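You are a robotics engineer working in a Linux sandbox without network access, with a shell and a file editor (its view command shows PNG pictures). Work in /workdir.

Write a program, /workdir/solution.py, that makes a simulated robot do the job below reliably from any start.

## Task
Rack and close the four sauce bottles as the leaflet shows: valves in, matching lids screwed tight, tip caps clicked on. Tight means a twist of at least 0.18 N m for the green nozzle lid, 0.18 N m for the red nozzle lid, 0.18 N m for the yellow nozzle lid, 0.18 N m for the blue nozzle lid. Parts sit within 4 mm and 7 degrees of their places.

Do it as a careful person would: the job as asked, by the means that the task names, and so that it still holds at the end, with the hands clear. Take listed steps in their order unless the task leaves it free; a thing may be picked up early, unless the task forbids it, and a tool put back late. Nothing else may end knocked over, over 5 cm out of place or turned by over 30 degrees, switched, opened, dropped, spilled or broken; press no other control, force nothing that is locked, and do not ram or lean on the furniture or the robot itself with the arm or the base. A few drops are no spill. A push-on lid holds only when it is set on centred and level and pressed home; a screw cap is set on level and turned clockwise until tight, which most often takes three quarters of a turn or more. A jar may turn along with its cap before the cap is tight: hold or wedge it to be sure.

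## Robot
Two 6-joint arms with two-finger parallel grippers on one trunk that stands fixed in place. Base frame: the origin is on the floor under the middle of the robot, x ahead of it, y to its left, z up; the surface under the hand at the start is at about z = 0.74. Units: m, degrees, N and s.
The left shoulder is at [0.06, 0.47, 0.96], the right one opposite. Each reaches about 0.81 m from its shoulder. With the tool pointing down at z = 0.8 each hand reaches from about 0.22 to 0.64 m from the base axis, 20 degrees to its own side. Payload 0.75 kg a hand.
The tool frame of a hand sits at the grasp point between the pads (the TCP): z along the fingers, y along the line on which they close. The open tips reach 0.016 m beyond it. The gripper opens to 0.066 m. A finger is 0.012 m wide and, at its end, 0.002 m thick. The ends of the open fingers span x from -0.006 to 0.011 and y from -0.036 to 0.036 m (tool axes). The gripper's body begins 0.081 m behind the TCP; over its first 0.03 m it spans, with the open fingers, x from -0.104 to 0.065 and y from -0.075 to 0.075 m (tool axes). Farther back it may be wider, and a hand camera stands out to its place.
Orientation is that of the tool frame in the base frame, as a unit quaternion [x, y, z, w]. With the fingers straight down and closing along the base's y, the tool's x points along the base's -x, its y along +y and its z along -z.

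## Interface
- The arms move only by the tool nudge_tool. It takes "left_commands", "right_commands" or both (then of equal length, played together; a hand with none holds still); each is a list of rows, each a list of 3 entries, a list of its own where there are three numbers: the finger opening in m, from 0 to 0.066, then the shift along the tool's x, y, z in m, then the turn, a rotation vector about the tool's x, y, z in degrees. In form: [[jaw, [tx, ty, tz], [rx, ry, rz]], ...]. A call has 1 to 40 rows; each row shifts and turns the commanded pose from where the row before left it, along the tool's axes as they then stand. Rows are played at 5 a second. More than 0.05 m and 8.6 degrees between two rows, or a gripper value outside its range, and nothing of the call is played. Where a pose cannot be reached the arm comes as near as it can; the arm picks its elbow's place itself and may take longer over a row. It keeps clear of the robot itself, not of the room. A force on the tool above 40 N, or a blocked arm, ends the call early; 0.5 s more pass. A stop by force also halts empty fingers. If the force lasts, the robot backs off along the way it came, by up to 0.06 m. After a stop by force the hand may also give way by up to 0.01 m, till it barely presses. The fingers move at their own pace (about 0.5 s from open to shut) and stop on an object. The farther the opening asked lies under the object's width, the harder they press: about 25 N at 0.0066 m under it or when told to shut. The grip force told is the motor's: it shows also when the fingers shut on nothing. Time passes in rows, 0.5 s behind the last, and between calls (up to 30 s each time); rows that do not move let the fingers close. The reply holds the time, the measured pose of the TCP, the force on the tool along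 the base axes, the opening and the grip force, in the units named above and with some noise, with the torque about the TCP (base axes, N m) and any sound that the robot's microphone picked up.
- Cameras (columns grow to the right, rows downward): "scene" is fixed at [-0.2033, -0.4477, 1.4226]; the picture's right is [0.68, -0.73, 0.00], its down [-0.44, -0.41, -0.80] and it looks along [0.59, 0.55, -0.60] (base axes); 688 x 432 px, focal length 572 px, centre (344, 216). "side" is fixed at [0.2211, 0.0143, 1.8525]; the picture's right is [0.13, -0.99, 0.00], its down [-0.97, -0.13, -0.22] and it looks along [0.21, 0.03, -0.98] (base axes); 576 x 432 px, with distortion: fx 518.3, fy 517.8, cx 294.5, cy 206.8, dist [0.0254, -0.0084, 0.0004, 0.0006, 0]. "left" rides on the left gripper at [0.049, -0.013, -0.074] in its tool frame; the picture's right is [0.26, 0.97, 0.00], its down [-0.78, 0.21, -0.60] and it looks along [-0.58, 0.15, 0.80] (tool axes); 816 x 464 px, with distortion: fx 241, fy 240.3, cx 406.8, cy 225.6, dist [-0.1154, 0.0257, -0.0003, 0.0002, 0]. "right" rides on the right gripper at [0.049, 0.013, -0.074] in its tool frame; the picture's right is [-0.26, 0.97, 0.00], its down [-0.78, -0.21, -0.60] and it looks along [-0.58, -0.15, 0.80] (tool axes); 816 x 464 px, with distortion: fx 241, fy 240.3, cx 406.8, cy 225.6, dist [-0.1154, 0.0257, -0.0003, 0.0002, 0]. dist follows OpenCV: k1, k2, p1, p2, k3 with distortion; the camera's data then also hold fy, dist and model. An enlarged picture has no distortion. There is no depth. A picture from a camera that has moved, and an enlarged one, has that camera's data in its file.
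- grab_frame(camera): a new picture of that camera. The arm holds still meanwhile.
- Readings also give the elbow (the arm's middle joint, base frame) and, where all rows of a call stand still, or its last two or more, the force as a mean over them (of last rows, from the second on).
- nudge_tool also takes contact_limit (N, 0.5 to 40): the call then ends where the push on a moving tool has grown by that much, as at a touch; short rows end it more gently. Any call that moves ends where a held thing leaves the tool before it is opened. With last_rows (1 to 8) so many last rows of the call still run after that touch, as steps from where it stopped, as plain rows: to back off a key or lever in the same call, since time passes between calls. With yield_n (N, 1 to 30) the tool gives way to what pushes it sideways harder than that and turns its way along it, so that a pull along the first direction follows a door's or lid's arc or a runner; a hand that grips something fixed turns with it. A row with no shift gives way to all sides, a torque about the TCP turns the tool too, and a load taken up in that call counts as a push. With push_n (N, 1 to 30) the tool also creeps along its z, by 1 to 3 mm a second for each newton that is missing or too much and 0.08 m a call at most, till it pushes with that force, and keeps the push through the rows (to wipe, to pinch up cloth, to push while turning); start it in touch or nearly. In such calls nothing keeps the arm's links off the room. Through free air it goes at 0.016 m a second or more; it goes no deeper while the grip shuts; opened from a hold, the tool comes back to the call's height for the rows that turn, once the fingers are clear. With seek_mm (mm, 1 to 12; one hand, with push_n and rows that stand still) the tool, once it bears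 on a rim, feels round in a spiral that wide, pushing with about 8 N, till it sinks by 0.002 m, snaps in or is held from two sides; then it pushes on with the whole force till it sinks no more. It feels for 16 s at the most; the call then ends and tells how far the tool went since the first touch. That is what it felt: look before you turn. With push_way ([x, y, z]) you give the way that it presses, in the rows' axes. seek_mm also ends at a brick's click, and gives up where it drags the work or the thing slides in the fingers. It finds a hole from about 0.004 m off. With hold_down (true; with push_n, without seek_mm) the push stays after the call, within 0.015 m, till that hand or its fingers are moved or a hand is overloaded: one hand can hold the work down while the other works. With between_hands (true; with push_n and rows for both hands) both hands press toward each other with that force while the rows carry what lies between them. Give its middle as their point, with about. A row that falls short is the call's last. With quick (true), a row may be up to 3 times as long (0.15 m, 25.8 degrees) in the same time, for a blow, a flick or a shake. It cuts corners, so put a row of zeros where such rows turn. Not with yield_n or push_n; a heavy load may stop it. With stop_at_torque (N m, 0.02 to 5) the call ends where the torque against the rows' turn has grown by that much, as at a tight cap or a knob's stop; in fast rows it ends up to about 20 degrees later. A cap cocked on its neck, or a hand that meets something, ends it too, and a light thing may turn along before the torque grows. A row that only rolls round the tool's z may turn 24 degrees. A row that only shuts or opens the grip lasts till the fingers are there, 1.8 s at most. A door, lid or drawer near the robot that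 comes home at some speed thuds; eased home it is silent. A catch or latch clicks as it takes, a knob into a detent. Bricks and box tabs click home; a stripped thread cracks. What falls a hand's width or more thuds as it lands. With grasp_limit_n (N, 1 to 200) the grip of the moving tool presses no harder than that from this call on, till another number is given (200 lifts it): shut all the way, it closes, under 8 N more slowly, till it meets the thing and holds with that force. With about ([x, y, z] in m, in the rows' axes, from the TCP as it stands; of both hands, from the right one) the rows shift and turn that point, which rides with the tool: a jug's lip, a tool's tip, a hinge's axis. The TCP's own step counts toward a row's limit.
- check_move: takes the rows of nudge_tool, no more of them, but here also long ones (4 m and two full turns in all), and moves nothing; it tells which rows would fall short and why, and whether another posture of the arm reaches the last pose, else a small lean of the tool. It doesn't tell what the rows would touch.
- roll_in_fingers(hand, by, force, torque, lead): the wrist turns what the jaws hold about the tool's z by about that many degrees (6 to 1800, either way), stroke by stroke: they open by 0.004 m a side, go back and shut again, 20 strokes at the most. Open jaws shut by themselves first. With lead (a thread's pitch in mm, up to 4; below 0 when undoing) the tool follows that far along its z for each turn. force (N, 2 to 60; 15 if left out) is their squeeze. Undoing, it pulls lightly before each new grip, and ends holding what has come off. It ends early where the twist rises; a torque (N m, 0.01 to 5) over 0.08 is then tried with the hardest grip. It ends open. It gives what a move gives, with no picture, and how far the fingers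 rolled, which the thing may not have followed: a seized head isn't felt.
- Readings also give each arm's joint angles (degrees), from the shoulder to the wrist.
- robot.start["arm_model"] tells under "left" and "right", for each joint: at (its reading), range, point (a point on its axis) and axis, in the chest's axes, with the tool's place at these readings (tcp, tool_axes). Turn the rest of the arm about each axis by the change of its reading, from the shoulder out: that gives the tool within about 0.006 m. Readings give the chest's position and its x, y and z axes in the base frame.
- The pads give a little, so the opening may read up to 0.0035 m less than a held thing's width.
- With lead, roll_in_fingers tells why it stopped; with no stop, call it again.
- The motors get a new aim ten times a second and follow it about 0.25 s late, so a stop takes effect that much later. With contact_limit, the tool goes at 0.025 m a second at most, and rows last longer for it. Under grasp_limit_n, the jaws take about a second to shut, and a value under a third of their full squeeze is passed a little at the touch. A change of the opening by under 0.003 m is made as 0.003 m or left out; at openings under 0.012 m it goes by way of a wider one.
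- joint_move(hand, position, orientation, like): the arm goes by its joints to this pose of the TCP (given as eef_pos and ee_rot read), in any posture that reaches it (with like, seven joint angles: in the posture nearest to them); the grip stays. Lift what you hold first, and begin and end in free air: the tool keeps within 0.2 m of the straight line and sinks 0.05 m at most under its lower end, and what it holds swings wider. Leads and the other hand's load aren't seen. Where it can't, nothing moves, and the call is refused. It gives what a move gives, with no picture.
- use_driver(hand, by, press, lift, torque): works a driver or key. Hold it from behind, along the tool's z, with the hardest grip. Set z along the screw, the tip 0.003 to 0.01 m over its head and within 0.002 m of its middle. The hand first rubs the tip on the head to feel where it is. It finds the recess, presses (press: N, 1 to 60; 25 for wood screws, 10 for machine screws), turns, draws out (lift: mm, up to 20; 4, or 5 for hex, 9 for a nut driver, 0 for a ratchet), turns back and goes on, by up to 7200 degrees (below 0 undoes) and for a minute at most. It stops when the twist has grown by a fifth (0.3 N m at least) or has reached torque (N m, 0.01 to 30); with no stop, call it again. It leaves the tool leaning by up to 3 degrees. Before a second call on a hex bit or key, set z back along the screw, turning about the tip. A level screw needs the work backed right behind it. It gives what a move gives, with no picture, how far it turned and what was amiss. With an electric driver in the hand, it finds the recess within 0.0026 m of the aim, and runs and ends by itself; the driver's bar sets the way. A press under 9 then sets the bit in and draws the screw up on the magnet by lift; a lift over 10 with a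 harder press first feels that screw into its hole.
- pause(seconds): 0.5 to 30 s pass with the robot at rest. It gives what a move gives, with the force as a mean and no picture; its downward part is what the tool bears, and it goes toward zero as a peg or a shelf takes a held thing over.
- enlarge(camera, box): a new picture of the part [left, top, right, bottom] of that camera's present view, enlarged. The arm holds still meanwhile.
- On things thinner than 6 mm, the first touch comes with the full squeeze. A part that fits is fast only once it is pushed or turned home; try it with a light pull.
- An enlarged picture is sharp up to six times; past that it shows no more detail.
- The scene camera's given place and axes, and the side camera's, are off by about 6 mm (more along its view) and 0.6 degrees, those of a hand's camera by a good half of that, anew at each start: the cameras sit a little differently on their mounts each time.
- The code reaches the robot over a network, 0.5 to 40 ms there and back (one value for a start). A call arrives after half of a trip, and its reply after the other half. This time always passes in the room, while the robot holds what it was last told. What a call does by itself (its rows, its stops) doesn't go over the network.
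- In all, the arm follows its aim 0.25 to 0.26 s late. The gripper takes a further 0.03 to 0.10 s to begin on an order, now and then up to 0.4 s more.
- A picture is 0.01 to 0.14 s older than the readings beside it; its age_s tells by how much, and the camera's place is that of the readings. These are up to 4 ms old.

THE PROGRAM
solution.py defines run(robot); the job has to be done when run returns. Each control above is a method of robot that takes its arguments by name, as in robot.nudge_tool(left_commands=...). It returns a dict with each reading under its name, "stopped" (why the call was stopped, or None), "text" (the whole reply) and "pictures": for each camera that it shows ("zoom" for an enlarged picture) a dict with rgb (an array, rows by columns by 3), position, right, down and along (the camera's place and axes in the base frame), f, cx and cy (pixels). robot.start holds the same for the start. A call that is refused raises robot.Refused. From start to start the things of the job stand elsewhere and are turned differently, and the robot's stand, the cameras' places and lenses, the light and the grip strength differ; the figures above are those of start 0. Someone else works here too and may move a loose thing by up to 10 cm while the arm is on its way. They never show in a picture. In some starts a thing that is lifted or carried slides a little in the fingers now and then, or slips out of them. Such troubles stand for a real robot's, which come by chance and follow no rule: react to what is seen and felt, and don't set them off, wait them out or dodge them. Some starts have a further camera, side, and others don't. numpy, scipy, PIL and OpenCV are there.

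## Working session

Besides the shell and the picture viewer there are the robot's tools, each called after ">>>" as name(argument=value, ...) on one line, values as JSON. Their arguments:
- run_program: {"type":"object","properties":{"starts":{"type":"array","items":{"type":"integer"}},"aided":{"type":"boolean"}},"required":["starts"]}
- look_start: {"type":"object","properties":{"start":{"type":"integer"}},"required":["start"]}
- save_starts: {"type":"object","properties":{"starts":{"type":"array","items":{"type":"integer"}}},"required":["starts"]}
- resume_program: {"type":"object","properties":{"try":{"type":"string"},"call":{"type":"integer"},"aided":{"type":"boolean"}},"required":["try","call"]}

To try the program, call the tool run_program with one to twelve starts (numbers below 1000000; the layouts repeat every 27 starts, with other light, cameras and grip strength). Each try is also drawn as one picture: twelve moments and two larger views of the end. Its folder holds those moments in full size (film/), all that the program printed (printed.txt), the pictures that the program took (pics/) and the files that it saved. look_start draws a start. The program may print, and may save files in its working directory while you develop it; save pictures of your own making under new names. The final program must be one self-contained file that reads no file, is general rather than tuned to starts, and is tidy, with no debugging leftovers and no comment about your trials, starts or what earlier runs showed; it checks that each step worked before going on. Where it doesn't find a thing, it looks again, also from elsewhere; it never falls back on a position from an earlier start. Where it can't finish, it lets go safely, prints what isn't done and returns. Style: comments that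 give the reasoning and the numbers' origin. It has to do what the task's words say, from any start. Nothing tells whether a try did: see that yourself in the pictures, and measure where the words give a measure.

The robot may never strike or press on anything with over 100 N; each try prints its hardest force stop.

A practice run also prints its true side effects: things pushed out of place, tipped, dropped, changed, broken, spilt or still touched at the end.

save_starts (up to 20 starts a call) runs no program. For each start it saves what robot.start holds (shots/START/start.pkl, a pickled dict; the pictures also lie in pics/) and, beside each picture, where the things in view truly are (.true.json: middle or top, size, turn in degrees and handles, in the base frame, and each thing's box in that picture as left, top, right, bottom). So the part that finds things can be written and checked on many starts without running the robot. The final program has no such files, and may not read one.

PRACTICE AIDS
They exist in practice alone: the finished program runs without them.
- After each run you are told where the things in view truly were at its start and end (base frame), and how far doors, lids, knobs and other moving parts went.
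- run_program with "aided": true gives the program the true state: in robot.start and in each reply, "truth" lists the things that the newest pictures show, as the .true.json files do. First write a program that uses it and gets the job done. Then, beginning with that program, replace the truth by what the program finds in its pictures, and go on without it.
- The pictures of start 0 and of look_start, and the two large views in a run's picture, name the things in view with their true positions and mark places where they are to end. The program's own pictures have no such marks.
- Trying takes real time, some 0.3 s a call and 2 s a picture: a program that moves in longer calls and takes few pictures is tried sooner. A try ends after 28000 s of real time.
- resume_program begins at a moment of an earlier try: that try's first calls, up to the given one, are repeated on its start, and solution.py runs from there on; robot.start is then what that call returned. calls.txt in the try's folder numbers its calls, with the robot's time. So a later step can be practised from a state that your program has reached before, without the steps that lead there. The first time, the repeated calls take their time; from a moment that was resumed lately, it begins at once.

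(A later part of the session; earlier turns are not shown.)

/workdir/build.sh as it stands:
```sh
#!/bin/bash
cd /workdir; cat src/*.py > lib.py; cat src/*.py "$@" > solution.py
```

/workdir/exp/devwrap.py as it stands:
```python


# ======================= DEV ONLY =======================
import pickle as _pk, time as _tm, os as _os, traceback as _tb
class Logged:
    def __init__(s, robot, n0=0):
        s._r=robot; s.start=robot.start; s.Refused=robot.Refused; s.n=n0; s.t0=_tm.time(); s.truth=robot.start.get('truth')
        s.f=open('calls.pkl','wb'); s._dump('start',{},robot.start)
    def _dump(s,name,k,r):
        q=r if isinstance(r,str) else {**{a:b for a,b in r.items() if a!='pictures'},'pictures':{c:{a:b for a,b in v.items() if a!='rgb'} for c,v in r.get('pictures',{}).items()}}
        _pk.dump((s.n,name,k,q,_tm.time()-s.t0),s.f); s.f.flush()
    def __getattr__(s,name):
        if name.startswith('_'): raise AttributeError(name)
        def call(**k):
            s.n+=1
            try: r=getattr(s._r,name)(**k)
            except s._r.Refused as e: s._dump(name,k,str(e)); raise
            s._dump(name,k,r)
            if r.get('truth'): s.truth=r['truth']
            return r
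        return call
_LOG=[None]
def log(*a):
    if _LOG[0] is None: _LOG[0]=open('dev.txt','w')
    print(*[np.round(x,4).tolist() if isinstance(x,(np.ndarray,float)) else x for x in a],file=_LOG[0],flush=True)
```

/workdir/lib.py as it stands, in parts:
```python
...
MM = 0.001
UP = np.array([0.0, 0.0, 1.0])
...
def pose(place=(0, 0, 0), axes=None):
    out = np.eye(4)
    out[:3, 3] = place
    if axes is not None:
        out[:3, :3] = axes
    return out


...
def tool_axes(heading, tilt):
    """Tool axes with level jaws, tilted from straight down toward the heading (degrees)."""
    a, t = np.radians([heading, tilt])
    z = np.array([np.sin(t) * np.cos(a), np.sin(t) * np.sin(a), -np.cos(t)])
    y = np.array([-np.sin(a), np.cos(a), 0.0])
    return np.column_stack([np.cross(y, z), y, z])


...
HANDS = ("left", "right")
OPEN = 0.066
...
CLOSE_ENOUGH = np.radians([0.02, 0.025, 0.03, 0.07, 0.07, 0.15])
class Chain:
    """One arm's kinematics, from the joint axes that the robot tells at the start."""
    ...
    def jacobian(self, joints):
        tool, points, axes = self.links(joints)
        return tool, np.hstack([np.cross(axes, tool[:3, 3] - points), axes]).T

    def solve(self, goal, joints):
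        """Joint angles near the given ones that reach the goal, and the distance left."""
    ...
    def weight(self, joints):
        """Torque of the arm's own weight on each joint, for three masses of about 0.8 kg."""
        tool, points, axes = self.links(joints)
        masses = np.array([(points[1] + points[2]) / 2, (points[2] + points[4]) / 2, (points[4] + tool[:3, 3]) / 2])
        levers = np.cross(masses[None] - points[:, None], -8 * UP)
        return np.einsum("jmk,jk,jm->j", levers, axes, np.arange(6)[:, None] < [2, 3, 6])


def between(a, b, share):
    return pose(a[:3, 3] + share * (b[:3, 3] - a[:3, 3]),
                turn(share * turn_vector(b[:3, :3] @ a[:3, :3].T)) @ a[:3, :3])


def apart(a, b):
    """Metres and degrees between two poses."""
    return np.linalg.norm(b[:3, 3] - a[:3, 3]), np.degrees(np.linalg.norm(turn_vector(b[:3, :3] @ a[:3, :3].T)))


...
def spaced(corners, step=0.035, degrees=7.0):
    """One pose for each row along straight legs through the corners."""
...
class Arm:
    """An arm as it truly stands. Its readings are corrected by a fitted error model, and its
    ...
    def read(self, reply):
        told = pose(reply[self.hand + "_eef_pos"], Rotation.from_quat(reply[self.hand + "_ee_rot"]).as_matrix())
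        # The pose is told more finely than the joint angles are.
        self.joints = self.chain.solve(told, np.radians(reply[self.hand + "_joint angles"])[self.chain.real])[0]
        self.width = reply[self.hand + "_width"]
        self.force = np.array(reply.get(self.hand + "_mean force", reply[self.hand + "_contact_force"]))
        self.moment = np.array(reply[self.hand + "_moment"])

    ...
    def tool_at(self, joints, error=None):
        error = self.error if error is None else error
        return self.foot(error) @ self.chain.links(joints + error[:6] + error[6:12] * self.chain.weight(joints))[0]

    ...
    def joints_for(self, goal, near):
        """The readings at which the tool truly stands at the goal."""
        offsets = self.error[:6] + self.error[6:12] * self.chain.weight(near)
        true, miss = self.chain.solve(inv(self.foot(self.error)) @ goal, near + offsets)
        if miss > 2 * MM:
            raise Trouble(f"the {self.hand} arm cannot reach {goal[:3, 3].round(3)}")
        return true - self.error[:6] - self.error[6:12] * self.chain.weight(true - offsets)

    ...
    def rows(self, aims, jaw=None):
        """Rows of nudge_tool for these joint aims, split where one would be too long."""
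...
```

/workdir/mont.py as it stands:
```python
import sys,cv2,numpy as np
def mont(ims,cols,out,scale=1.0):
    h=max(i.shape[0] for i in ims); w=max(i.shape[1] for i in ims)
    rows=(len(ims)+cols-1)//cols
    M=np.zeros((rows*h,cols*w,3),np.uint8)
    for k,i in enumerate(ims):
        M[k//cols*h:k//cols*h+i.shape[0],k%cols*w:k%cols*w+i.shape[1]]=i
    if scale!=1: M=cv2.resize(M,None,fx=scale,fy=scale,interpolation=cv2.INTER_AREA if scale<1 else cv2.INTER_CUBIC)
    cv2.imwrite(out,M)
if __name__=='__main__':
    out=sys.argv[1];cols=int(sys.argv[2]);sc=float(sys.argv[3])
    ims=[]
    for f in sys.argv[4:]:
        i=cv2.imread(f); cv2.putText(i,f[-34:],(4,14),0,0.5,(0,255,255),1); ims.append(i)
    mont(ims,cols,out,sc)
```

```bash
cd /workdir; cat runs/010_start8/dev.txt | tr -d ',' | cut -c1-100
```

```text
zero
   6.1 [0.01 0.0 0.04 -0.03 -0.04 0.04] [-0.1 -0.0 -0.2] [0.46 1.63 3.14] [-0.18 0.13 -0.04]
   6.8 [-0.01 0.01 0.03 -0.0 -0.04 -0.0] [0.0 -0.1 -0.2] [0.39 1.11 3.25] [-0.17 0.13 -0.04]
   7.5 [0.01 -0.01 0.03 -0.02 -0.02 0.03] [-0.1 0.0 -0.1] [0.07 0.83 2.7] [-0.17 0.09 -0.03]
   8.2 [0.0 0.02 -0.03 -0.0 0.01 0.0] [0.1 0.1 -0.0] [-0.15 1.15 3.03] [-0.19 0.08 -0.02]
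   9.0 [-0.01 -0.0 0.02 0.01 -0.02 -0.01] [0.0 -0.1 -0.1] [-0.1 0.61 2.75] [-0.19 0.07 -0.04]
zero x5
   10.5 [-0.0 0.0 0.06 -0.03 -0.06 0.03] [-0.1 -0.1 -0.3] [0.0 0.42 2.61] [-0.15 0.07 0.0]
   12.0 [0.01 0.0 0.04 -0.03 -0.04 0.04] [-0.1 0.0 -0.2] [-0.28 0.55 2.1] [-0.13 0.1 -0.01]
   13.5 [-0.03 0.04 -0.08 0.21 0.16 -0.18] [0.0 -0.1 -0.2] [-0.6 0.41 2.28] [-0.11 0.03 -0.05]
   15.0 [-0.01 0.01 0.04 -0.01 -0.06 0.01] [0.0 -0.1 -0.3] [-0.5 0.04 1.81] [-0.09 0.07 -0.01]
tiny
   15.7 [0.08 0.01 -0.01 -0.39 0.09 0.48] [-0.1 -0.0 0.0] [-0.65 0.08 2.08] [-0.11 0.05 0.01]
   16.4 [-0.05 -0.03 0.06 0.05 -0.04 -0.08] [-0.0 -0.4 -0.1] [-0.76 0.28 1.95] [-0.1 0.05 -0.04]
   17.1 [-0.0 0.01 0.01 -0.01 -0.02 0.01] [-0.0 0.0 -0.1] [-0.92 0.48 1.4] [-0.11 0.1 -0.01]
   17.9 [-0.0 0.01 0.01 -0.01 -0.02 0.01] [0.0 -0.0 -0.1] [-0.76 0.08 1.69] [-0.1 0.07 -0.01]
   18.6 [-0.01 -0.0 0.02 0.01 -0.02 -0.01] [-0.0 -0.1 -0.1] [-0.7 -0.06 1.43] [-0.11 0.04 -0.01]
   19.3 [-0.0 0.01 0.01 -0.01 -0.02 0.01] [-0.0 0.0 -0.1] [-0.85 -0.15 1.26] [-0.06 0.02 0.01]
   20.0 [-0.02 0.03 -0.09 0.19 0.14 -0.19] [-0.0 -0.0 -0.0] [-0.66 -0.08 1.26] [-0.11 0.02 -0.02]
   20.7 [-0.0 0.01 0.01 -0.01 -0.02 0.01] [0.0 0.0 -0.1] [-0.74 0.12 1.25] [-0.09 0.05 -0.05]
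   21.4 [0.02 -0.01 0.06 -0.05 -0.04 0.06] [-0.2 -0.0 -0.2] [-0.67 -0.11 1.25] [-0.08 0.02 0.0]
   22.1 [-0.0 -0.0 0.0 0.0 -0.0 -0.0] [-0.0 -0.0 -0.0] [-1.16 0.25 1.48] [-0.1 0.06 0.01]
zero
   22.9 [-0.0 0.01 0.01 -0.01 -0.02 0.01] [0.0 0.0 -0.1] [-0.79 -0.26 1.42] [-0.08 -0.02 -0.04]
   23.6 [-0.0 0.01 0.01 -0.01 -0.02 0.01] [0.0 0.0 -0.1] [-0.42 -0.37 1.23] [-0.06 0.02 -0.01]
   24.3 [0.0 0.0 0.0 0.0 0.0 0.0] [0.0 0.0 0.0] [-0.93 -0.23 1.17] [-0.08 0.04 -0.03]
   25.0 [-0.01 -0.0 0.02 0.01 -0.02 -0.01] [-0.0 -0.1 -0.1] [-0.74 -0.16 1.04] [-0.05 0.01 -0.02]
jaw
   25.9 [-0.05 -0.02 0.04 0.35 -0.09 -0.42] [-0.1 0.1 -0.0] [-1.38 -0.13 0.93] [-0.11 0.03 0.03]
   26.8 [-0.0 0.01 0.01 -0.01 -0.02 0.01] [0.0 -0.0 -0.1] [-1.69 -0.45 0.83] [-0.09 0.03 -0.01]
   27.7 [-0.02 -0.0 -0.0 0.11 -0.01 -0.22] [0.0 0.0 0.0] [-1.02 -0.55 0.49] [-0.09 0.0 0.0]
   28.7 [-0.0 0.01 0.01 -0.01 -0.02 0.01] [-0.0 -0.0 -0.1] [-1.66 -0.09 0.68] [-0.08 0.03 0.04]
   29.6 [0.06 -0.01 0.01 -0.83 0.01 1.27] [0.5 -0.6 0.3] [-1.27 -1.26 0.65] [0.15 -0.08 0.02]
   30.5 [-0.06 0.04 -0.02 1.03 -0.09 -1.41] [-0.5 1.0 -0.4] [-0.06 0.47 1.32] [-0.25 0.18 -0.05]
0.1mm
   31.2 [0.0 0.02 -0.04 0.01 0.03 -0.01] [0.1 0.1 0.1] [1.6 2.2 1.9] [-0.23 0.13 -0.05]
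   31.9 [0.01 -0.01 0.03 -0.02 -0.02 0.03] [-0.1 -0.0 -0.1] [2.4 3.4 2.5] [-0.21 0.18 0.0]
   32.6 [-0.01 -0.0 0.02 0.01 -0.02 -0.01] [-0.0 -0.1 -0.1] [-0.3 0.0 1.2] [-0.06 0.12 0.0]
   33.3 [0.0 0.0 0.0 0.0 0.0 0.0] [0.0 0.0 0.0] [-1.2 0.1 0.3] [-0.1 0.08 -0.03]
   34.0 [0.0 0.0 0.0 0.0 0.0 0.0] [0.0 0.0 0.0] [-1.2 0.5 1.0] [-0.12 0.08 -0.03]
   34.8 [-0.0 0.01 0.01 -0.01 -0.02 0.01] [-0.0 -0.0 -0.1] [-0.3 0.2 0.9] [-0.05 0.08 -0.02]
   35.5 [-0.0 -0.0 0.0 0.0 0.0 -0.0] [-0.0 -0.0 0.0] [-0.5 0.0 0.7] [-0.11 0.07 -0.03]
   36.2 [0.05 0.02 -0.04 -0.35 0.09 0.42] [0.1 -0.1 0.0] [1.2 0.7 2.3] [-0.05 0.13 -0.04]
   36.9 [0.01 -0.01 0.03 -0.02 -0.02 0.03] [-0.1 0.0 -0.1] [0.9 0.0 2.3] [-0.08 0.2 -0.07]
   37.6 [-0.0 0.01 0.01 -0.01 -0.02 0.01] [-0.0 0.0 -0.1] [1.6 1.4 1.2] [-0.07 0.17 -0.04]
0.5mm
   38.3 [0.0 0.0 0.0 0.0 0.0 0.0] [0.0 0.0 0.0] [0.8 0.4 2.2] [-0.03 0.14 -0.06]
   39.0 [-0.03 -0.0 0.0 -0.04 -0.01 0.12] [0.2 -0.3 -0.0] [-0.2 -0.3 -0.2] [-0.01 0.12 -0.03]
   39.8 [0.01 0.01 -0.01 -0.01 0.01 0.02] [0.0 0.1 0.0] [-0.2 -0.2 1.3] [-0.01 0.12 -0.03]
   40.5 [0.17 0.01 -0.01 -0.22 0.04 0.32] [-0.6 0.9 0.0] [-1.3 -1.9 0.5] [0.04 0.05 -0.03]
   41.2 [0.0 -0.0 0.0 0.0 0.0 -0.0] [-0.0 0.0 -0.0] [-0.4 -1.9 0.5] [0.06 0.05 -0.02]
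   41.9 [-0.01 -0.05 0.13 0.04 -0.23 -0.01] [-0.1 0.1 0.0] [-3.4 -3.3 0.3] [0.1 0.01 0.0]
   42.6 [0.24 0.05 -0.08 -0.59 0.15 0.79] [-0.5 1.0 0.0] [-1.5 -2.4 0.8] [0.1 -0.02 0.01]
   43.3 [-0.0 0.01 0.01 -0.01 -0.02 0.01] [-0.0 0.0 -0.1] [-1.4 -2.2 0.4] [0.1 -0.02 0.03]
   44.0 [0.15 -0.05 -0.04 -0.0 0.5 0.22] [-1.4 0.1 -0.3] [-7.3 -5.4 -0.9] [0.2 -0.16 0.03]
   44.7 [0.1 0.02 -0.06 -0.22 0.12 0.13] [-0.2 0.4 0.1] [-6.0 -5.1 -1.1] [0.16 -0.11 0.02]
   45.5 [0.01 0.0 -0.02 -0.0 0.02 0.01] [-0.0 0.1 0.1] [-6.7 -5.7 -1.1] [0.19 -0.13 0.02]
   46.2 [0.18 -0.0 0.06 -0.39 -0.09 0.49] [-0.5 0.9 0.0] [-5.7 -5.2 -0.9] [0.17 -0.08 0.0]
   46.9 [0.04 0.09 -0.09 -0.06 0.0 0.09] [0.2 0.5 -0.2] [-6.6 -5.3 -0.8] [0.22 -0.13 0.04]
   47.6 [0.1 0.02 -0.01 0.01 0.1 0.07] [-0.6 0.5 -0.3] [-5.0 -5.8 -0.7] [0.19 -0.13 0.05]
0.5mm+still
   49.1 [0.15 0.0 -0.15 -0.11 0.18 0.19] [-0.3 1.0 0.7] [-5.52 -5.24 -0.96] [0.23 -0.15 0.03]
   50.6 [0.07 -0.04 0.08 -0.11 -0.02 0.16] [-0.5 0.2 -0.1] [-5.96 -5.5 -1.18] [0.23 -0.12 0.06]
   52.1 [0.01 0.03 -0.09 0.02 0.05 -0.02] [0.2 0.2 0.2] [-5.11 -5.29 -0.93] [0.2 -0.12 0.03]
   53.7 [0.13 0.02 -0.04 -0.29 -0.03 0.35] [-0.1 0.8 0.3] [-3.2 -3.35 0.38] [0.11 -0.03 -0.05]
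   55.2 [0.01 0.0 -0.02 -0.0 0.02 0.01] [0.0 0.1 0.1] [-2.96 -3.59 -0.12] [0.1 -0.01 -0.02]
   56.7 [0.04 0.02 -0.05 -0.03 0.04 0.05] [-0.0 0.3 0.1] [-3.31 -3.58 -0.14] [0.15 -0.03 -0.02]
   58.2 [0.09 0.04 -0.04 -0.12 0.02 0.18] [-0.2 0.6 -0.1] [-3.31 -3.89 -0.04] [0.17 -0.08 0.03]
   59.7 [0.13 0.03 -0.07 -0.14 0.07 0.21] [-0.3 0.8 0.1] [-4.11 -4.03 -0.35] [0.23 -0.08 0.05]
   61.2 [0.08 0.02 -0.04 -0.08 0.05 0.13] [-0.2 0.5 0.1] [-4.09 -4.32 -0.5] [0.19 -0.11 0.03]
   62.7 [0.09 0.01 -0.01 -0.11 0.03 0.16] [-0.3 0.5 -0.0] [-3.77 -4.36 -0.57] [0.24 -0.14 0.03]
   64.2 [0.15 -0.0 -0.01 -0.4 -0.03 0.56] [-0.2 0.7 0.3] [-3.71 -4.09 0.44] [0.14 0.0 0.0]
   65.8 [0.0 0.02 -0.08 0.26 0.13 -0.33] [-0.2 0.2 -0.0] [-4.51 -4.02 -0.83] [0.23 -0.14 0.06]
   67.3 [0.1 0.1 0.07 -0.22 -0.14 0.3] [-0.3 0.6 -1.0] [-4.06 -3.9 -0.16] [0.14 -0.04 0.05]
   68.8 [0.04 0.02 -0.04 -0.12 0.04 0.24] [0.0 0.2 0.1] [-2.96 -3.53 0.06] [0.13 -0.03 0.0]
2mm
   69.5 [0.29 0.02 -0.12 -0.3 0.17 0.48] [-0.9 1.7 0.4] [-5.0 -5.2 -1.1] [0.26 -0.11 0.06]
   70.2 [0.27 0.1 0.02 -0.25 0.04 0.46] [-1.2 1.5 -1.0] [-7.2 -6.6 -1.6] [0.2 -0.1 0.07]
   70.9 [0.32 0.03 -0.06 -0.28 0.12 0.39] [-1.2 1.9 0.1] [-5.8 -6.2 -1.8] [0.25 -0.11 0.03]
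   71.6 [0.41 0.13 -0.18 -0.46 0.17 0.72] [-1.1 2.6 -0.0] [-6.0 -6.5 -0.5] [0.13 -0.03 -0.01]
   72.3 [0.22 0.17 -0.19 -0.33 0.28 0.56] [-0.4 1.1 -0.6] [-6.6 -6.6 -1.9] [0.19 -0.08 0.02]
   73.1 [0.31 -0.0 -0.04 -0.27 0.09 0.34] [-1.2 1.8 0.3] [-6.6 -6.3 -2.3] [0.25 -0.13 0.03]
   73.8 [0.25 0.05 -0.06 -0.51 0.02 0.75] [-0.5 1.4 0.2] [-7.8 -6.3 -1.4] [0.25 -0.16 0.03]
   74.5 [0.26 0.04 -0.14 -0.24 0.17 0.4] [-0.8 1.6 0.4] [-6.3 -6.6 -2.0] [0.25 -0.12 0.05]
   75.2 [0.29 0.02 -0.05 -0.31 0.12 0.5] [-1.1 1.6 0.1] [-6.3 -7.1 -1.3] [0.22 -0.1 0.07]
   75.9 [0.27 0.1 -0.18 -0.17 0.15 0.24] [-0.7 1.9 0.2] [-6.9 -6.8 -0.5] [0.22 -0.07 0.07]
pause
   77.4 [0.0 0.02 -0.1 0.04 0.07 -0.05] [0.2 0.2 0.3] [-5.89 -6.13 -0.99] [0.22 -0.07 0.05]
   78.9 [0.01 0.02 -0.07 0.02 0.05 -0.01] [0.1 0.2 0.2] [-5.57 -5.75 -1.13] [0.21 -0.07 0.03]
   80.5 [-0.0 0.01 0.07 -0.03 -0.23 0.07] [0.1 0.3 -0.1] [-4.96 -5.37 -0.7] [0.2 -0.09 0.05]
2mm contact
   81.2 [0.03 0.01 -0.05 -0.1 0.11 -0.04] [0.0 -0.0 0.1] [-4.2 -2.6 0.9] [-0.08 -0.04 0.03]
   81.9 [-0.28 -0.0 -0.05 0.57 0.03 -0.83] [0.9 -1.3 -0.0] [-3.6 -2.6 0.9] [-0.12 -0.01 -0.01]
   82.6 [-0.28 0.02 -0.04 0.4 0.02 -0.46] [1.1 -1.5 -0.2] [-3.4 -1.5 1.5] [-0.25 0.09 -0.05]
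   83.3 [-0.29 0.02 -0.0 0.25 -0.2 -0.56] [1.5 -1.3 0.1] [-0.2 0.7 2.5] [-0.2 0.12 -0.05]
   84.0 [-0.15 -0.02 0.05 0.08 -0.07 -0.08] [0.6 -1.0 -0.1] [0.8 1.6 2.6] [-0.23 0.13 -0.09]
   84.7 [-0.4 0.03 0.07 0.4 -0.21 -0.65] [1.6 -2.1 -0.5] [4.9 4.9 1.7] [-0.22 0.14 -0.06]
   85.5 [-0.23 -0.05 0.06 0.49 -0.0 -0.71] [0.4 -1.3 -0.2] [1.5 3.2 1.3] [-0.2 0.09 -0.04]
   86.2 [-0.24 0.01 0.16 -0.08 -0.16 -0.02] [0.9 -1.9 -0.9] [5.1 5.4 1.3] [-0.26 0.13 -0.06]
   86.9 [-0.23 -0.02 0.05 0.25 -0.09 -0.4] [0.8 -1.3 -0.1] [4.9 4.6 1.1] [-0.22 0.11 -0.06]
   87.6 [-0.28 0.03 -0.04 0.52 -0.14 -0.64] [1.2 -1.0 -0.0] [4.8 4.8 0.9] [-0.21 0.13 -0.05]
roll
   88.4 [-0.2 -0.06 0.39 0.25 -0.41 0.83] [-0.2 -1.4 -1.5] [6.2 5.4 1.1] [-0.14 0.21 -0.11]
   89.1 [-0.02 -0.01 0.04 -0.36 0.05 0.86] [0.3 -0.8 -0.1] [6.0 4.1 2.2] [-0.19 0.15 -0.06]
   89.8 [-0.03 -0.04 0.1 0.13 -0.18 0.91] [-0.1 0.1 0.0] [1.7 1.7 -1.6] [0.14 -0.22 0.11]
   90.6 [0.09 0.03 -0.03 -0.16 0.18 1.66] [-0.4 0.1 -0.3] [3.8 2.7 -0.6] [0.02 0.1 -0.1]
   91.3 [-0.1 -0.01 -0.0 0.19 -0.07 0.27] [0.4 -0.3 0.2] [6.3 5.0 1.9] [-0.13 0.23 -0.11]
   92.1 [0.03 0.02 0.11 -0.01 0.21 1.28] [-0.9 -0.6 -1.3] [-1.1 -1.6 -2.1] [0.24 -0.12 0.03]
   92.8 [-0.06 -0.0 0.02 0.75 -0.27 0.29] [-0.2 1.0 0.1] [1.8 1.1 -0.5] [-0.05 -0.05 0.01]
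   93.5 [0.03 0.01 -0.04 -0.67 -0.04 1.86] [0.8 -0.3 0.5] [4.5 3.4 0.9] [-0.12 0.22 -0.11]
```

```bash
cd /workdir
cat > t14.py <<'EOF'
from dev import *
D=pickle.load(open('runs/009_start8/D.pkl','rb')); st=pickle.load(open('shots/8/start.pkl','rb'))
for j in range(6):
  A=[];Y=[]
  for h in HANDS:
    ch=Chain(st['arm_model'][h],np.array([0,0,0.96]))
    for p in range(4):
        d=D[p*51:(p+1)*51]; e=np.degrees([x[h][0][j]-x[h][1][j] for x in d]); G=ch.weight(d[20][h][1])[j]
        lo=e[22:27].mean(); hi=np.r_[e[8:11],e[39:43]].mean(); A.append((G,lo,hi,e[[43,48,49]].mean(),e[[46,47,50]].mean()))
  A=np.array(A); print(j); print(A.T.round(2))
  if j in(1,2,4): print('  fit lo,hi',np.polyfit(A[:,0],A[:,1],1),np.polyfit(A[:,0],A[:,2],1))
EOF
python3 t14.py
```

```text
0
[[ 0.    0.    0.    0.    0.    0.    0.    0.  ]
 [-0.28 -0.07 -0.2  -0.25 -0.25 -0.21 -0.18 -0.05]
 [ 0.02  0.13  0.2   0.04  0.03  0.11  0.16  0.06]
 [-0.07 -0.17 -0.17 -0.19 -0.27 -0.01 -0.09 -0.24]
 [ 0.2   0.12  0.13  0.23  0.18  0.23  0.21  0.13]]
1
[[ 2.99  7.63  5.99  5.25  2.99  7.64  5.98  5.23]
 [-0.98 -2.12 -1.5  -1.56 -0.96 -1.91 -1.66 -1.53]
 [-0.07 -0.27 -0.15 -0.1  -0.02 -0.32 -0.21 -0.12]
 [-0.88 -1.94 -1.49 -1.46 -0.91 -2.03 -1.64 -1.46]
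 [ 0.03 -0.35  0.03 -0.12  0.04 -0.35 -0.16 -0.12]]
  fit lo,hi [-0.2208 -0.3226] [-0.0529  0.1312]
2
[[ 3.81  3.94  3.55  3.48  3.81  3.95  3.55  3.48]
 [-0.8  -0.84 -0.96 -1.03 -1.04 -0.88 -1.01 -1.06]
 [-0.19 -0.58 -0.45 -0.54 -0.19 -0.51 -0.34 -0.54]
 [-1.08 -1.16 -1.22 -1.13 -0.96 -1.02 -1.08 -1.2 ]
 [-0.22 -0.47 -0.46 -0.27 -0.06 -0.42 -0.34 -0.37]]
  fit lo,hi [ 0.3573 -2.2734] [ 0.1123 -0.8321]
3
[[ 0.07  0.06  0.32 -0.04  0.07  0.05  0.32 -0.04]
 [ 0.08 -0.2  -0.26  0.05 -0.09 -0.12 -0.31 -0.07]
 [ 0.14  0.16 -0.03  0.23  0.09  0.23  0.12  0.16]
 [-0.3   0.12 -0.34  0.09 -0.24 -0.26 -0.38 -0.08]
 [-0.13  0.27 -0.01  0.37  0.05  0.12  0.19  0.18]]
4
[[ 0.23  0.47  0.14  0.09  0.23  0.47  0.13  0.09]
 [-0.25 -0.08 -0.02  0.08  0.   -0.16 -0.12  0.01]
 [-0.02  0.06  0.22  0.39  0.12  0.19  0.21  0.34]
 [-0.23  0.04  0.02 -0.02 -0.33 -0.15 -0.13 -0.07]
 [ 0.13  0.5   0.32  0.31  0.05  0.25  0.42  0.39]]
  fit lo,hi [-0.3173  0.0062] [-0.4976  0.3047]
5
[[ 0.    0.    0.    0.   -0.   -0.   -0.   -0.  ]
 [-0.39  0.16 -0.18 -0.27 -0.28 -0.08  0.03  0.19]
 [-0.11 -0.07 -0.03  0.04 -0.15 -0.14 -0.25 -0.19]
 [-0.08 -0.3  -0.21 -0.28 -0.25  0.04 -0.04 -0.19]
 [ 0.22 -0.17  0.03  0.16  0.2   0.17 -0.13  0.22]]
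```

```bash
cd /workdir; cat > exp/e8.py <<'EOF'
class Trouble(Exception): pass
S0=np.radians([[-0.17,-0.32,0,-0.14,0.0,-0.12],[0.17,0.13,0,0.14,0.33,0.12]]); S1=np.radians([[0,-0.22,-0.28,0,-0.4,0],[0,-0.053,-0.10,0,-0.4,0]])
def run(robot):
    robot=Logged(robot); A={h:Arm(robot,h) for h in HANDS}; D=[]; Z=[OPEN,[0,0,0],[0,0,0]]
    def play(aims,still):
        R={h:A[h].rows(aims[h]) for h in HANDS}; n=max(map(len,R.values()))+still
        r=robot.nudge_tool(**{h+'_commands':R[h]+[Z]*(n-len(R[h])) for h in HANDS})
        for a in A.values(): a.read(r)
    for h,a in A.items():
        g=pose([0.33,0.3*a.side,1.05],tool_axes(-20*a.side,20))
        r=robot.joint_move(hand=h,position=g[:3,3].tolist(),orientation=Rotation.from_matrix(g[:3,:3]).as_quat().tolist(),like=list(robot.start[h+'_joint angles'])); a.read(r)
        a.aim=a.chain.solve(g,a.joints)[0]; a.bias=np.zeros(6)
    rng=np.random.default_rng(int(robot.start['left_eef_pos'][0]*1e4))
    for i in range(24):
        G={}; still=(0,2,4)[i%3]; rows=(1,3)[(i//3)%2]; wrist=(i//6)%2
        for h,a in A.items():
            while True:
                p=np.array([rng.uniform(0.42,0.58),a.side*rng.uniform(0.1,0.25),rng.uniform(0.93,0.95)]); d=p-a.chain.shoulder
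                g=pose(p,tool_axes(np.degrees(np.arctan2(d[1],d[0]))+rng.uniform(-25,25),rng.uniform(25,45)))
                if 0.45<np.linalg.norm(p+0.03*UP-0.2*g[:3,2]-a.chain.shoulder)<0.595: break
            G[h]=g
        for k,dz in enumerate((30,16,12,8,4,0,-4)):
            aims={}; pre={}
            for h,a in A.items():
                g=pose([0,0,dz*MM])@G[h]
                a.base=S0+S1*a.chain.weight(a.joints_for(g,a.joints)); a.slack=a.base+a.bias
                if wrist and k>1:
                    # keep the waist still when it would have to move only a little
                    q=a.joints_for(g,a.joints); dq=q-a.joints; J=a.chain.jacobian(a.joints)[1]
                    W=np.array([1/0.3e-3,1/0.3e-3,1/0.8e-3,100,100,100]); free=np.ones(6,bool); free[:3]=abs(dq[:3])>np.radians([0.25,0.12,0.12])
                    n=np.zeros(6); n[free]=np.linalg.lstsq(W[:,None]*J[:,free],W*(J@dq),rcond=None)[0]
                    g=a.tool_at(a.joints+n)
                pre[h]=a.joints
                aims[h]=a.aims(spaced([a.tool,g]) if k==0 else [between(a.tool,g,(j+1)/rows) for j in range(rows)])
                if wrist and k>1:
                    for aim in aims[h]: aim[~free]=(a.joints+a.slack.mean(0))[~free]
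            play(aims,still)
            for h,a in A.items():
                want=a.goal-pre[h]; moved=abs(want)>CLOSE_ENOUGH; miss=a.goal-a.joints
                D.append(dict(h=h,i=i,k=k,still=still,rows=rows,wrist=wrist,want=want,miss=miss,bias=a.bias.copy(),lead=a.aim-a.joints,G=a.chain.weight(a.joints),e=(a.tool-pose([0,0,dz*MM])@G[h])[:3,3],rot=apart(a.tool,G[h])[1]))
                if k: a.bias=a.bias+0.4*moved*miss*(abs(want)>np.radians(0.15))
    _pk.dump(D,open('D.pkl','wb')); print(_tm.time()-robot.t0)
EOF
./build.sh exp/devwrap.py exp/e8.py
```

```text
(no output)
```

>>> run_program(starts=[8,16,1], aided=true)

```text
start 8: the program ran to its end; ended at 248 s after 170 calls; force stops 0; side effects: none; picture: runs/011_start8/film.png
truly, at the start (base frame, m): black bottle plate middle [0.338, -0.015, 0.745], turned -90.0 degrees; mint sauce bottle middle [0.477, 0.283, 0.807], turned 3.0 degrees; drip valve middle [0.361, 0.322, 0.751], turned -99.0 degrees; red wine jus bottle middle [0.355, 0.231, 0.807], turned -72.0 degrees; drip valve middle [0.236, 0.102, 0.751], turned 68.0 degrees; mustard bottle middle [0.567, 0.285, 0.807], turned -95.0 degrees; drip valve middle [0.716, -0.267, 0.751], turned 160.0 degrees; aioli bottle middle [0.257, 0.299, 0.807], turned 100.0 degrees; drip valve middle [0.582, -0.281, 0.751], turned 176.0 degrees; green nozzle lid middle [0.252, -0.158, 0.767], turned -63.0 degrees; green tip cap middle [0.21, -0.068, 0.75], turned 98.0 degrees; red nozzle lid middle [0.502, -0.262, 0.767], turned 85.0 degrees; red tip cap middle [0.275, 0.214, 0.75], turned -34.0 degrees; yellow nozzle lid middle [0.395, -0.269, 0.767], turned 73.0 degrees; yellow tip cap middle [0.55, 0.076, 0.75], turned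 94.0 degrees; blue nozzle lid middle [0.553, -0.132, 0.767], turned 176.0 degrees
truly, at the end (base frame, m): black bottle plate middle [0.338, -0.015, 0.745], turned -90.0 degrees; mint sauce bottle middle [0.477, 0.283, 0.807], turned 3.0 degrees; drip valve middle [0.361, 0.322, 0.751], turned -99.0 degrees; red wine jus bottle middle [0.355, 0.231, 0.807], turned -72.0 degrees; drip valve middle [0.236, 0.102, 0.751], turned 68.0 degrees; mustard bottle middle [0.567, 0.285, 0.807], turned -95.0 degrees; drip valve middle [0.716, -0.267, 0.751], turned 160.0 degrees; aioli bottle middle [0.257, 0.299, 0.807], turned 100.0 degrees; drip valve middle [0.582, -0.281, 0.751], turned 176.0 degrees; green nozzle lid middle [0.252, -0.158, 0.767], turned -63.0 degrees; green tip cap middle [0.21, -0.068, 0.75], turned 98.0 degrees; red nozzle lid middle [0.502, -0.262, 0.767], turned 85.0 degrees; red tip cap middle [0.275, 0.214, 0.75], turned -34.0 degrees; yellow nozzle lid middle [0.395, -0.269, 0.767], turned 73.0 degrees; yellow tip cap middle [0.55, 0.076, 0.75], turned 94.0 degrees; blue nozzle lid middle [0.553, -0.132, 0.767], turned 176.0 degrees
175.07065773010254

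start 16: the program ran to its end; ended at 248 s after 170 calls; force stops 0; side effects: none; picture: runs/011_start16/film.png
truly, at the start (base frame, m): black bottle plate middle [0.492, -0.018, 0.745], turned -92.0 degrees; mint sauce bottle middle [0.401, 0.358, 0.807], turned -59.0 degrees; drip valve middle [0.481, 0.274, 0.751], turned 95.0 degrees; red wine jus bottle middle [0.395, 0.092, 0.807], turned -137.0 degrees; drip valve middle [0.669, 0.339, 0.751], turned -54.0 degrees; mustard bottle middle [0.687, 0.212, 0.807], turned -100.0 degrees; drip valve middle [0.709, -0.29, 0.751], turned -150.0 degrees; aioli bottle middle [0.558, 0.33, 0.807], turned 58.0 degrees; drip valve middle [0.429, -0.357, 0.751], turned 18.0 degrees; green nozzle lid middle [0.524, -0.306, 0.767], turned -79.0 degrees; green tip cap middle [0.538, -0.24, 0.75], turned -60.0 degrees; red nozzle lid middle [0.604, -0.323, 0.767], turned -94.0 degrees; red tip cap middle [0.42, -0.09, 0.75], turned -125.0 degrees; yellow nozzle lid middle [0.39, -0.274, 0.767], turned 27.0 degrees; yellow tip cap middle [0.714, -0.346, 0.75], turned 128.0 degrees; blue nozzle lid middle [0.608, -0.253, 0.767], turned -87.0 degrees
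truly, at the end (base frame, m): black bottle plate middle [0.492, -0.018, 0.745], turned -92.0 degrees; mint sauce bottle middle [0.401, 0.358, 0.807], turned -59.0 degrees; drip valve middle [0.481, 0.274, 0.751], turned 95.0 degrees; red wine jus bottle middle [0.395, 0.092, 0.807], turned -137.0 degrees; drip valve middle [0.669, 0.339, 0.751], turned -54.0 degrees; mustard bottle middle [0.687, 0.212, 0.807], turned -100.0 degrees; drip valve middle [0.709, -0.29, 0.751], turned -150.0 degrees; aioli bottle middle [0.558, 0.33, 0.807], turned 58.0 degrees; drip valve middle [0.429, -0.357, 0.751], turned 18.0 degrees; green nozzle lid middle [0.524, -0.306, 0.767], turned -79.0 degrees; green tip cap middle [0.538, -0.24, 0.75], turned -60.0 degrees; red nozzle lid middle [0.604, -0.323, 0.767], turned -94.0 degrees; red tip cap middle [0.42, -0.09, 0.75], turned -125.0 degrees; yellow nozzle lid middle [0.39, -0.274, 0.767], turned 27.0 degrees; yellow tip cap middle [0.714, -0.346, 0.75], turned 128.0 degrees; blue nozzle lid middle [0.608, -0.253, 0.767], turned -87.0 degrees
168.22812032699585

start 1: the program ran to its end; ended at 252 s after 170 calls; force stops 0; side effects: none; picture: runs/011_start1/film.png
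truly, at the start (base frame, m): black bottle plate middle [0.338, 0.052, 0.745], turned -90.0 degrees; mint sauce bottle middle [0.488, 0.364, 0.807], turned -161.0 degrees; drip valve middle [0.371, 0.283, 0.751], turned -92.0 degrees; red wine jus bottle middle [0.236, 0.098, 0.807], turned -56.0 degrees; drip valve middle [0.379, 0.36, 0.751], turned -144.0 degrees; mustard bottle middle [0.619, 0.333, 0.807], turned -135.0 degrees; drip valve middle [0.491, -0.298, 0.751], turned -51.0 degrees; aioli bottle middle [0.236, 0.431, 0.807], turned -91.0 degrees; drip valve middle [0.254, -0.326, 0.751], turned -179.0 degrees; green nozzle lid middle [0.685, -0.261, 0.767], turned -124.0 degrees; green tip cap middle [0.224, -0.157, 0.75], turned -104.0 degrees; red nozzle lid middle [0.421, -0.198, 0.767], turned -116.0 degrees; red tip cap middle [0.268, -0.087, 0.75], turned -58.0 degrees; yellow nozzle lid middle [0.384, -0.281, 0.767], turned -67.0 degrees; yellow tip cap middle [0.275, -0.214, 0.75], turned -12.0 degrees; blue nozzle lid middle [0.514, -0.216, 0.767], turned 0.0 degrees
truly, at the end (base frame, m): black bottle plate middle [0.338, 0.052, 0.745], turned -90.0 degrees; mint sauce bottle middle [0.488, 0.364, 0.807], turned -161.0 degrees; drip valve middle [0.371, 0.283, 0.751], turned -92.0 degrees; red wine jus bottle middle [0.236, 0.098, 0.807], turned -56.0 degrees; drip valve middle [0.379, 0.36, 0.751], turned -144.0 degrees; mustard bottle middle [0.619, 0.333, 0.807], turned -135.0 degrees; drip valve middle [0.491, -0.298, 0.751], turned -51.0 degrees; aioli bottle middle [0.236, 0.431, 0.807], turned -91.0 degrees; drip valve middle [0.254, -0.326, 0.751], turned -179.0 degrees; green nozzle lid middle [0.685, -0.261, 0.767], turned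 -124.0 degrees; green tip cap middle [0.224, -0.157, 0.75], turned -104.0 degrees; red nozzle lid middle [0.421, -0.198, 0.767], turned -116.0 degrees; red tip cap middle [0.268, -0.087, 0.75], turned -58.0 degrees; yellow nozzle lid middle [0.384, -0.281, 0.767], turned -67.0 degrees; yellow tip cap middle [0.275, -0.214, 0.75], turned -12.0 degrees; blue nozzle lid middle [0.514, -0.216, 0.767], turned 0.0 degrees
173.72739458084106
```

```bash
cd /workdir; cat > t15.py <<'EOF'
from dev import *
D=sum([pickle.load(open(f,'rb')) for f in glob.glob('runs/011_*/D.pkl')],[])
for w in (0,1):
 for rows in(1,3):
  for still in(0,2,4):
    d=[x for x in D if (x['wrist'],x['rows'],x['still'])==(w,rows,still)]
    E=np.array([x['e'] for x in d if x['k']>=3])*1000; E0=np.array([x['e'] for x in d if x['k']==0])*1000;E1=np.array([x['e'] for x in d if x['k']==1])*1000
    hz=np.hypot(E[:,0],E[:,1])
    print(w,rows,still,'horiz rms %.2f max %.2f'%(np.sqrt((hz**2).mean()),hz.max()),'z mean %.2f sd %.2f'%(E[:,2].mean(),E[:,2].std()),'rot %.2f'%np.mean([x['rot'] for x in d if x['k']>=3]),'| k0',np.sqrt((E0**2).mean(0)).round(1),'k1',np.sqrt((E1**2).mean(0)).round(1))
for j in range(6):
  for sg in(-1,1):
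    d=[x for x in D if x['k']>0 and x['want'][j]*sg>np.radians(0.15) and x['still']>0]
    if len(d)>5: print(j,sg,len(d),'lead',np.degrees(np.mean([x['lead'][j] for x in d])).round(2),np.degrees(np.std([x['lead'][j] for x in d])).round(2),'miss',np.degrees(np.mean([x['miss'][j] for x in d])).round(2),np.degrees(np.std([x['miss'][j] for x in d])).round(2),'G',np.mean([x['G'][j] for x in d]).round(2))
EOF
python3 t15.py
```

```text
0 1 0 horiz rms 0.92 max 1.95 z mean 0.09 sd 0.83 rot 0.26 | k0 [0.8 0.4 0.7] k1 [0.9 0.8 1.6]
0 1 2 horiz rms 0.69 max 1.79 z mean -0.13 sd 0.71 rot 0.22 | k0 [0.7 0.6 1.2] k1 [0.8 0.9 0.9]
0 1 4 horiz rms 0.74 max 1.84 z mean 0.02 sd 0.69 rot 0.24 | k0 [1.  0.9 1.1] k1 [0.8 0.5 1.5]
0 3 0 horiz rms 0.62 max 1.44 z mean -0.11 sd 1.11 rot 0.24 | k0 [1.  0.9 1.2] k1 [0.6 0.9 0.9]
0 3 2 horiz rms 0.76 max 1.80 z mean -0.40 sd 0.87 rot 0.24 | k0 [0.7 0.7 1. ] k1 [0.5 0.6 0.7]
0 3 4 horiz rms 0.82 max 2.46 z mean -0.17 sd 0.67 rot 0.26 | k0 [0.8 0.8 1.1] k1 [0.8 0.6 0.7]
1 1 0 horiz rms 0.58 max 1.13 z mean 0.14 sd 0.67 rot 0.26 | k0 [0.9 0.9 0.9] k1 [0.9 1.  1.1]
1 1 2 horiz rms 0.60 max 1.07 z mean -0.26 sd 0.76 rot 0.31 | k0 [0.9 0.8 1.1] k1 [0.4 0.6 0.9]
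1 1 4 horiz rms 0.69 max 1.37 z mean -0.01 sd 1.02 rot 0.32 | k0 [0.8 0.5 1.4] k1 [0.5 0.8 1.4]
1 3 0 horiz rms 0.65 max 1.85 z mean -0.02 sd 0.81 rot 0.31 | k0 [0.7 1.1 1.4] k1 [0.8 1.  0.8]
1 3 2 horiz rms 0.76 max 1.52 z mean -0.04 sd 0.83 rot 0.32 | k0 [1.1 1.  1.3] k1 [0.8 0.8 0.5]
1 3 4 horiz rms 0.59 max 1.10 z mean -0.29 sd 0.97 rot 0.35 | k0 [0.9 0.6 1.1] k1 [0.6 0.7 0.6]
0 -1 6 lead -0.16 0.08 miss -0.01 0.09 G 0.0
0 1 8 lead 0.17 0.12 miss -0.02 0.13 G 0.0
1 1 477 lead -0.33 0.18 miss -0.01 0.11 G 7.24
2 1 518 lead -0.06 0.25 miss -0.0 0.21 G 3.81
3 -1 176 lead -0.18 0.31 miss -0.08 0.31 G 0.11
3 1 215 lead 0.31 0.31 miss 0.06 0.3 G -0.12
4 -1 555 lead -0.28 0.25 miss 0.0 0.25 G 0.38
5 -1 258 lead -0.19 0.34 miss -0.05 0.33 G 0.0
5 1 205 lead 0.19 0.34 miss 0.08 0.35 G -0.0
```

```bash
cd /workdir
python3 mont.py v/m.png 4 0.7 $(for s in 1 2 3 5 8 9 13 16 19 21 24 26; do ls shots/$s/pics/*side.png; done)
```

```text
(no output)
```

View /workdir/v/m.png

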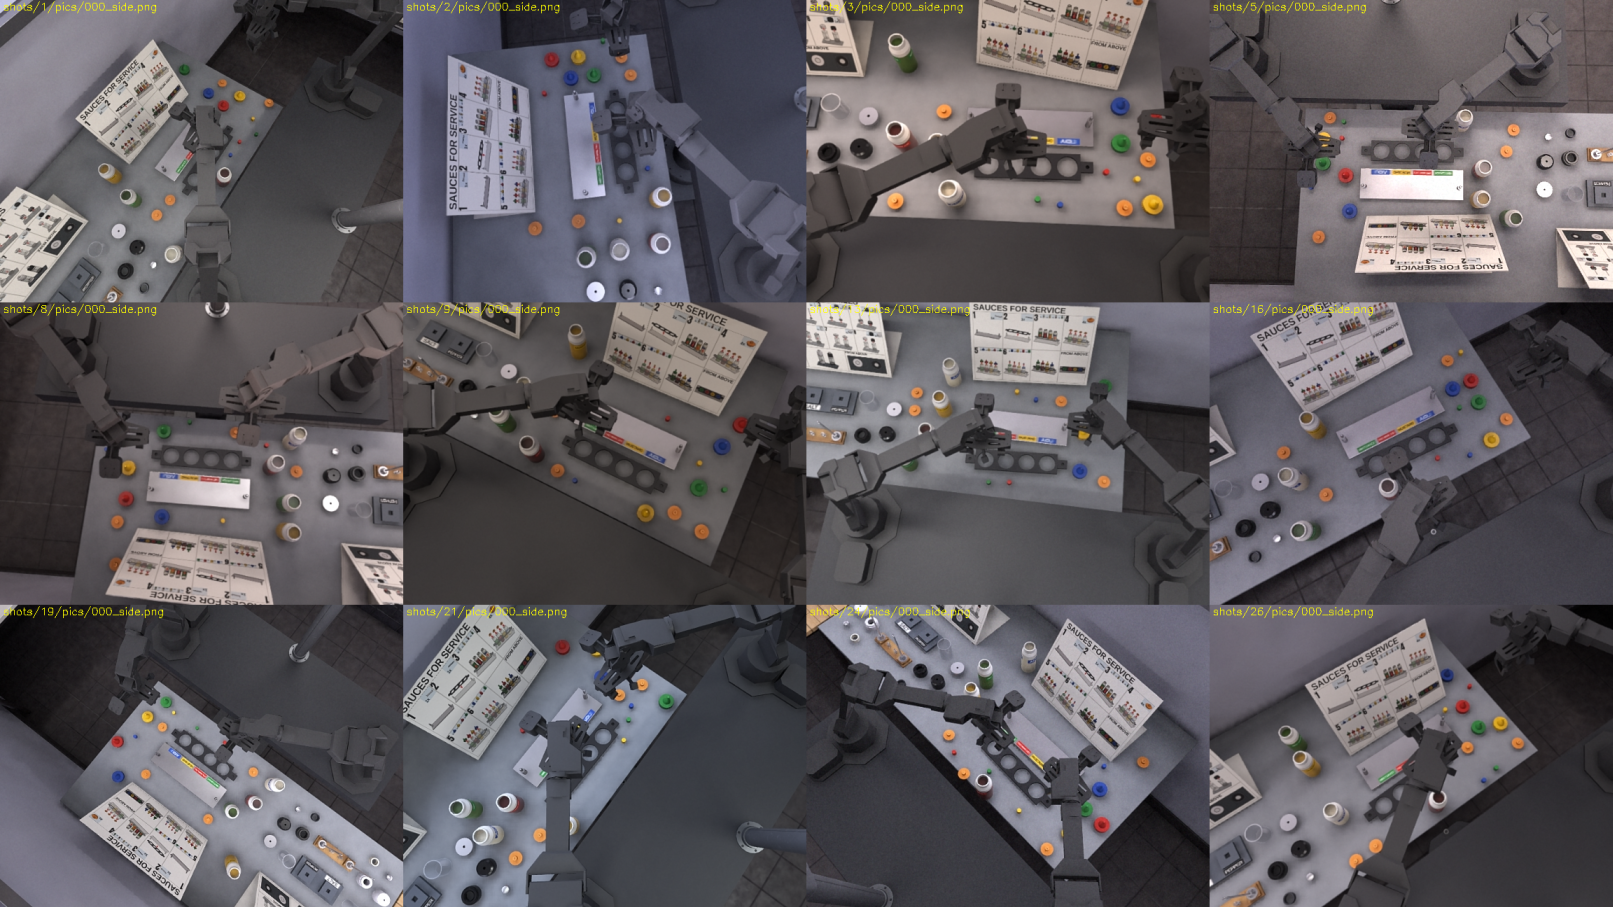

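```bash
cd /workdir; python3 mont.py v/m2.png 3 0.75 $(for s in 1 2 3 5 8 9 13 16 19 21 24 26; do ls shots/$s/pics/*scene.png; done)
```

```text
(no output)
```

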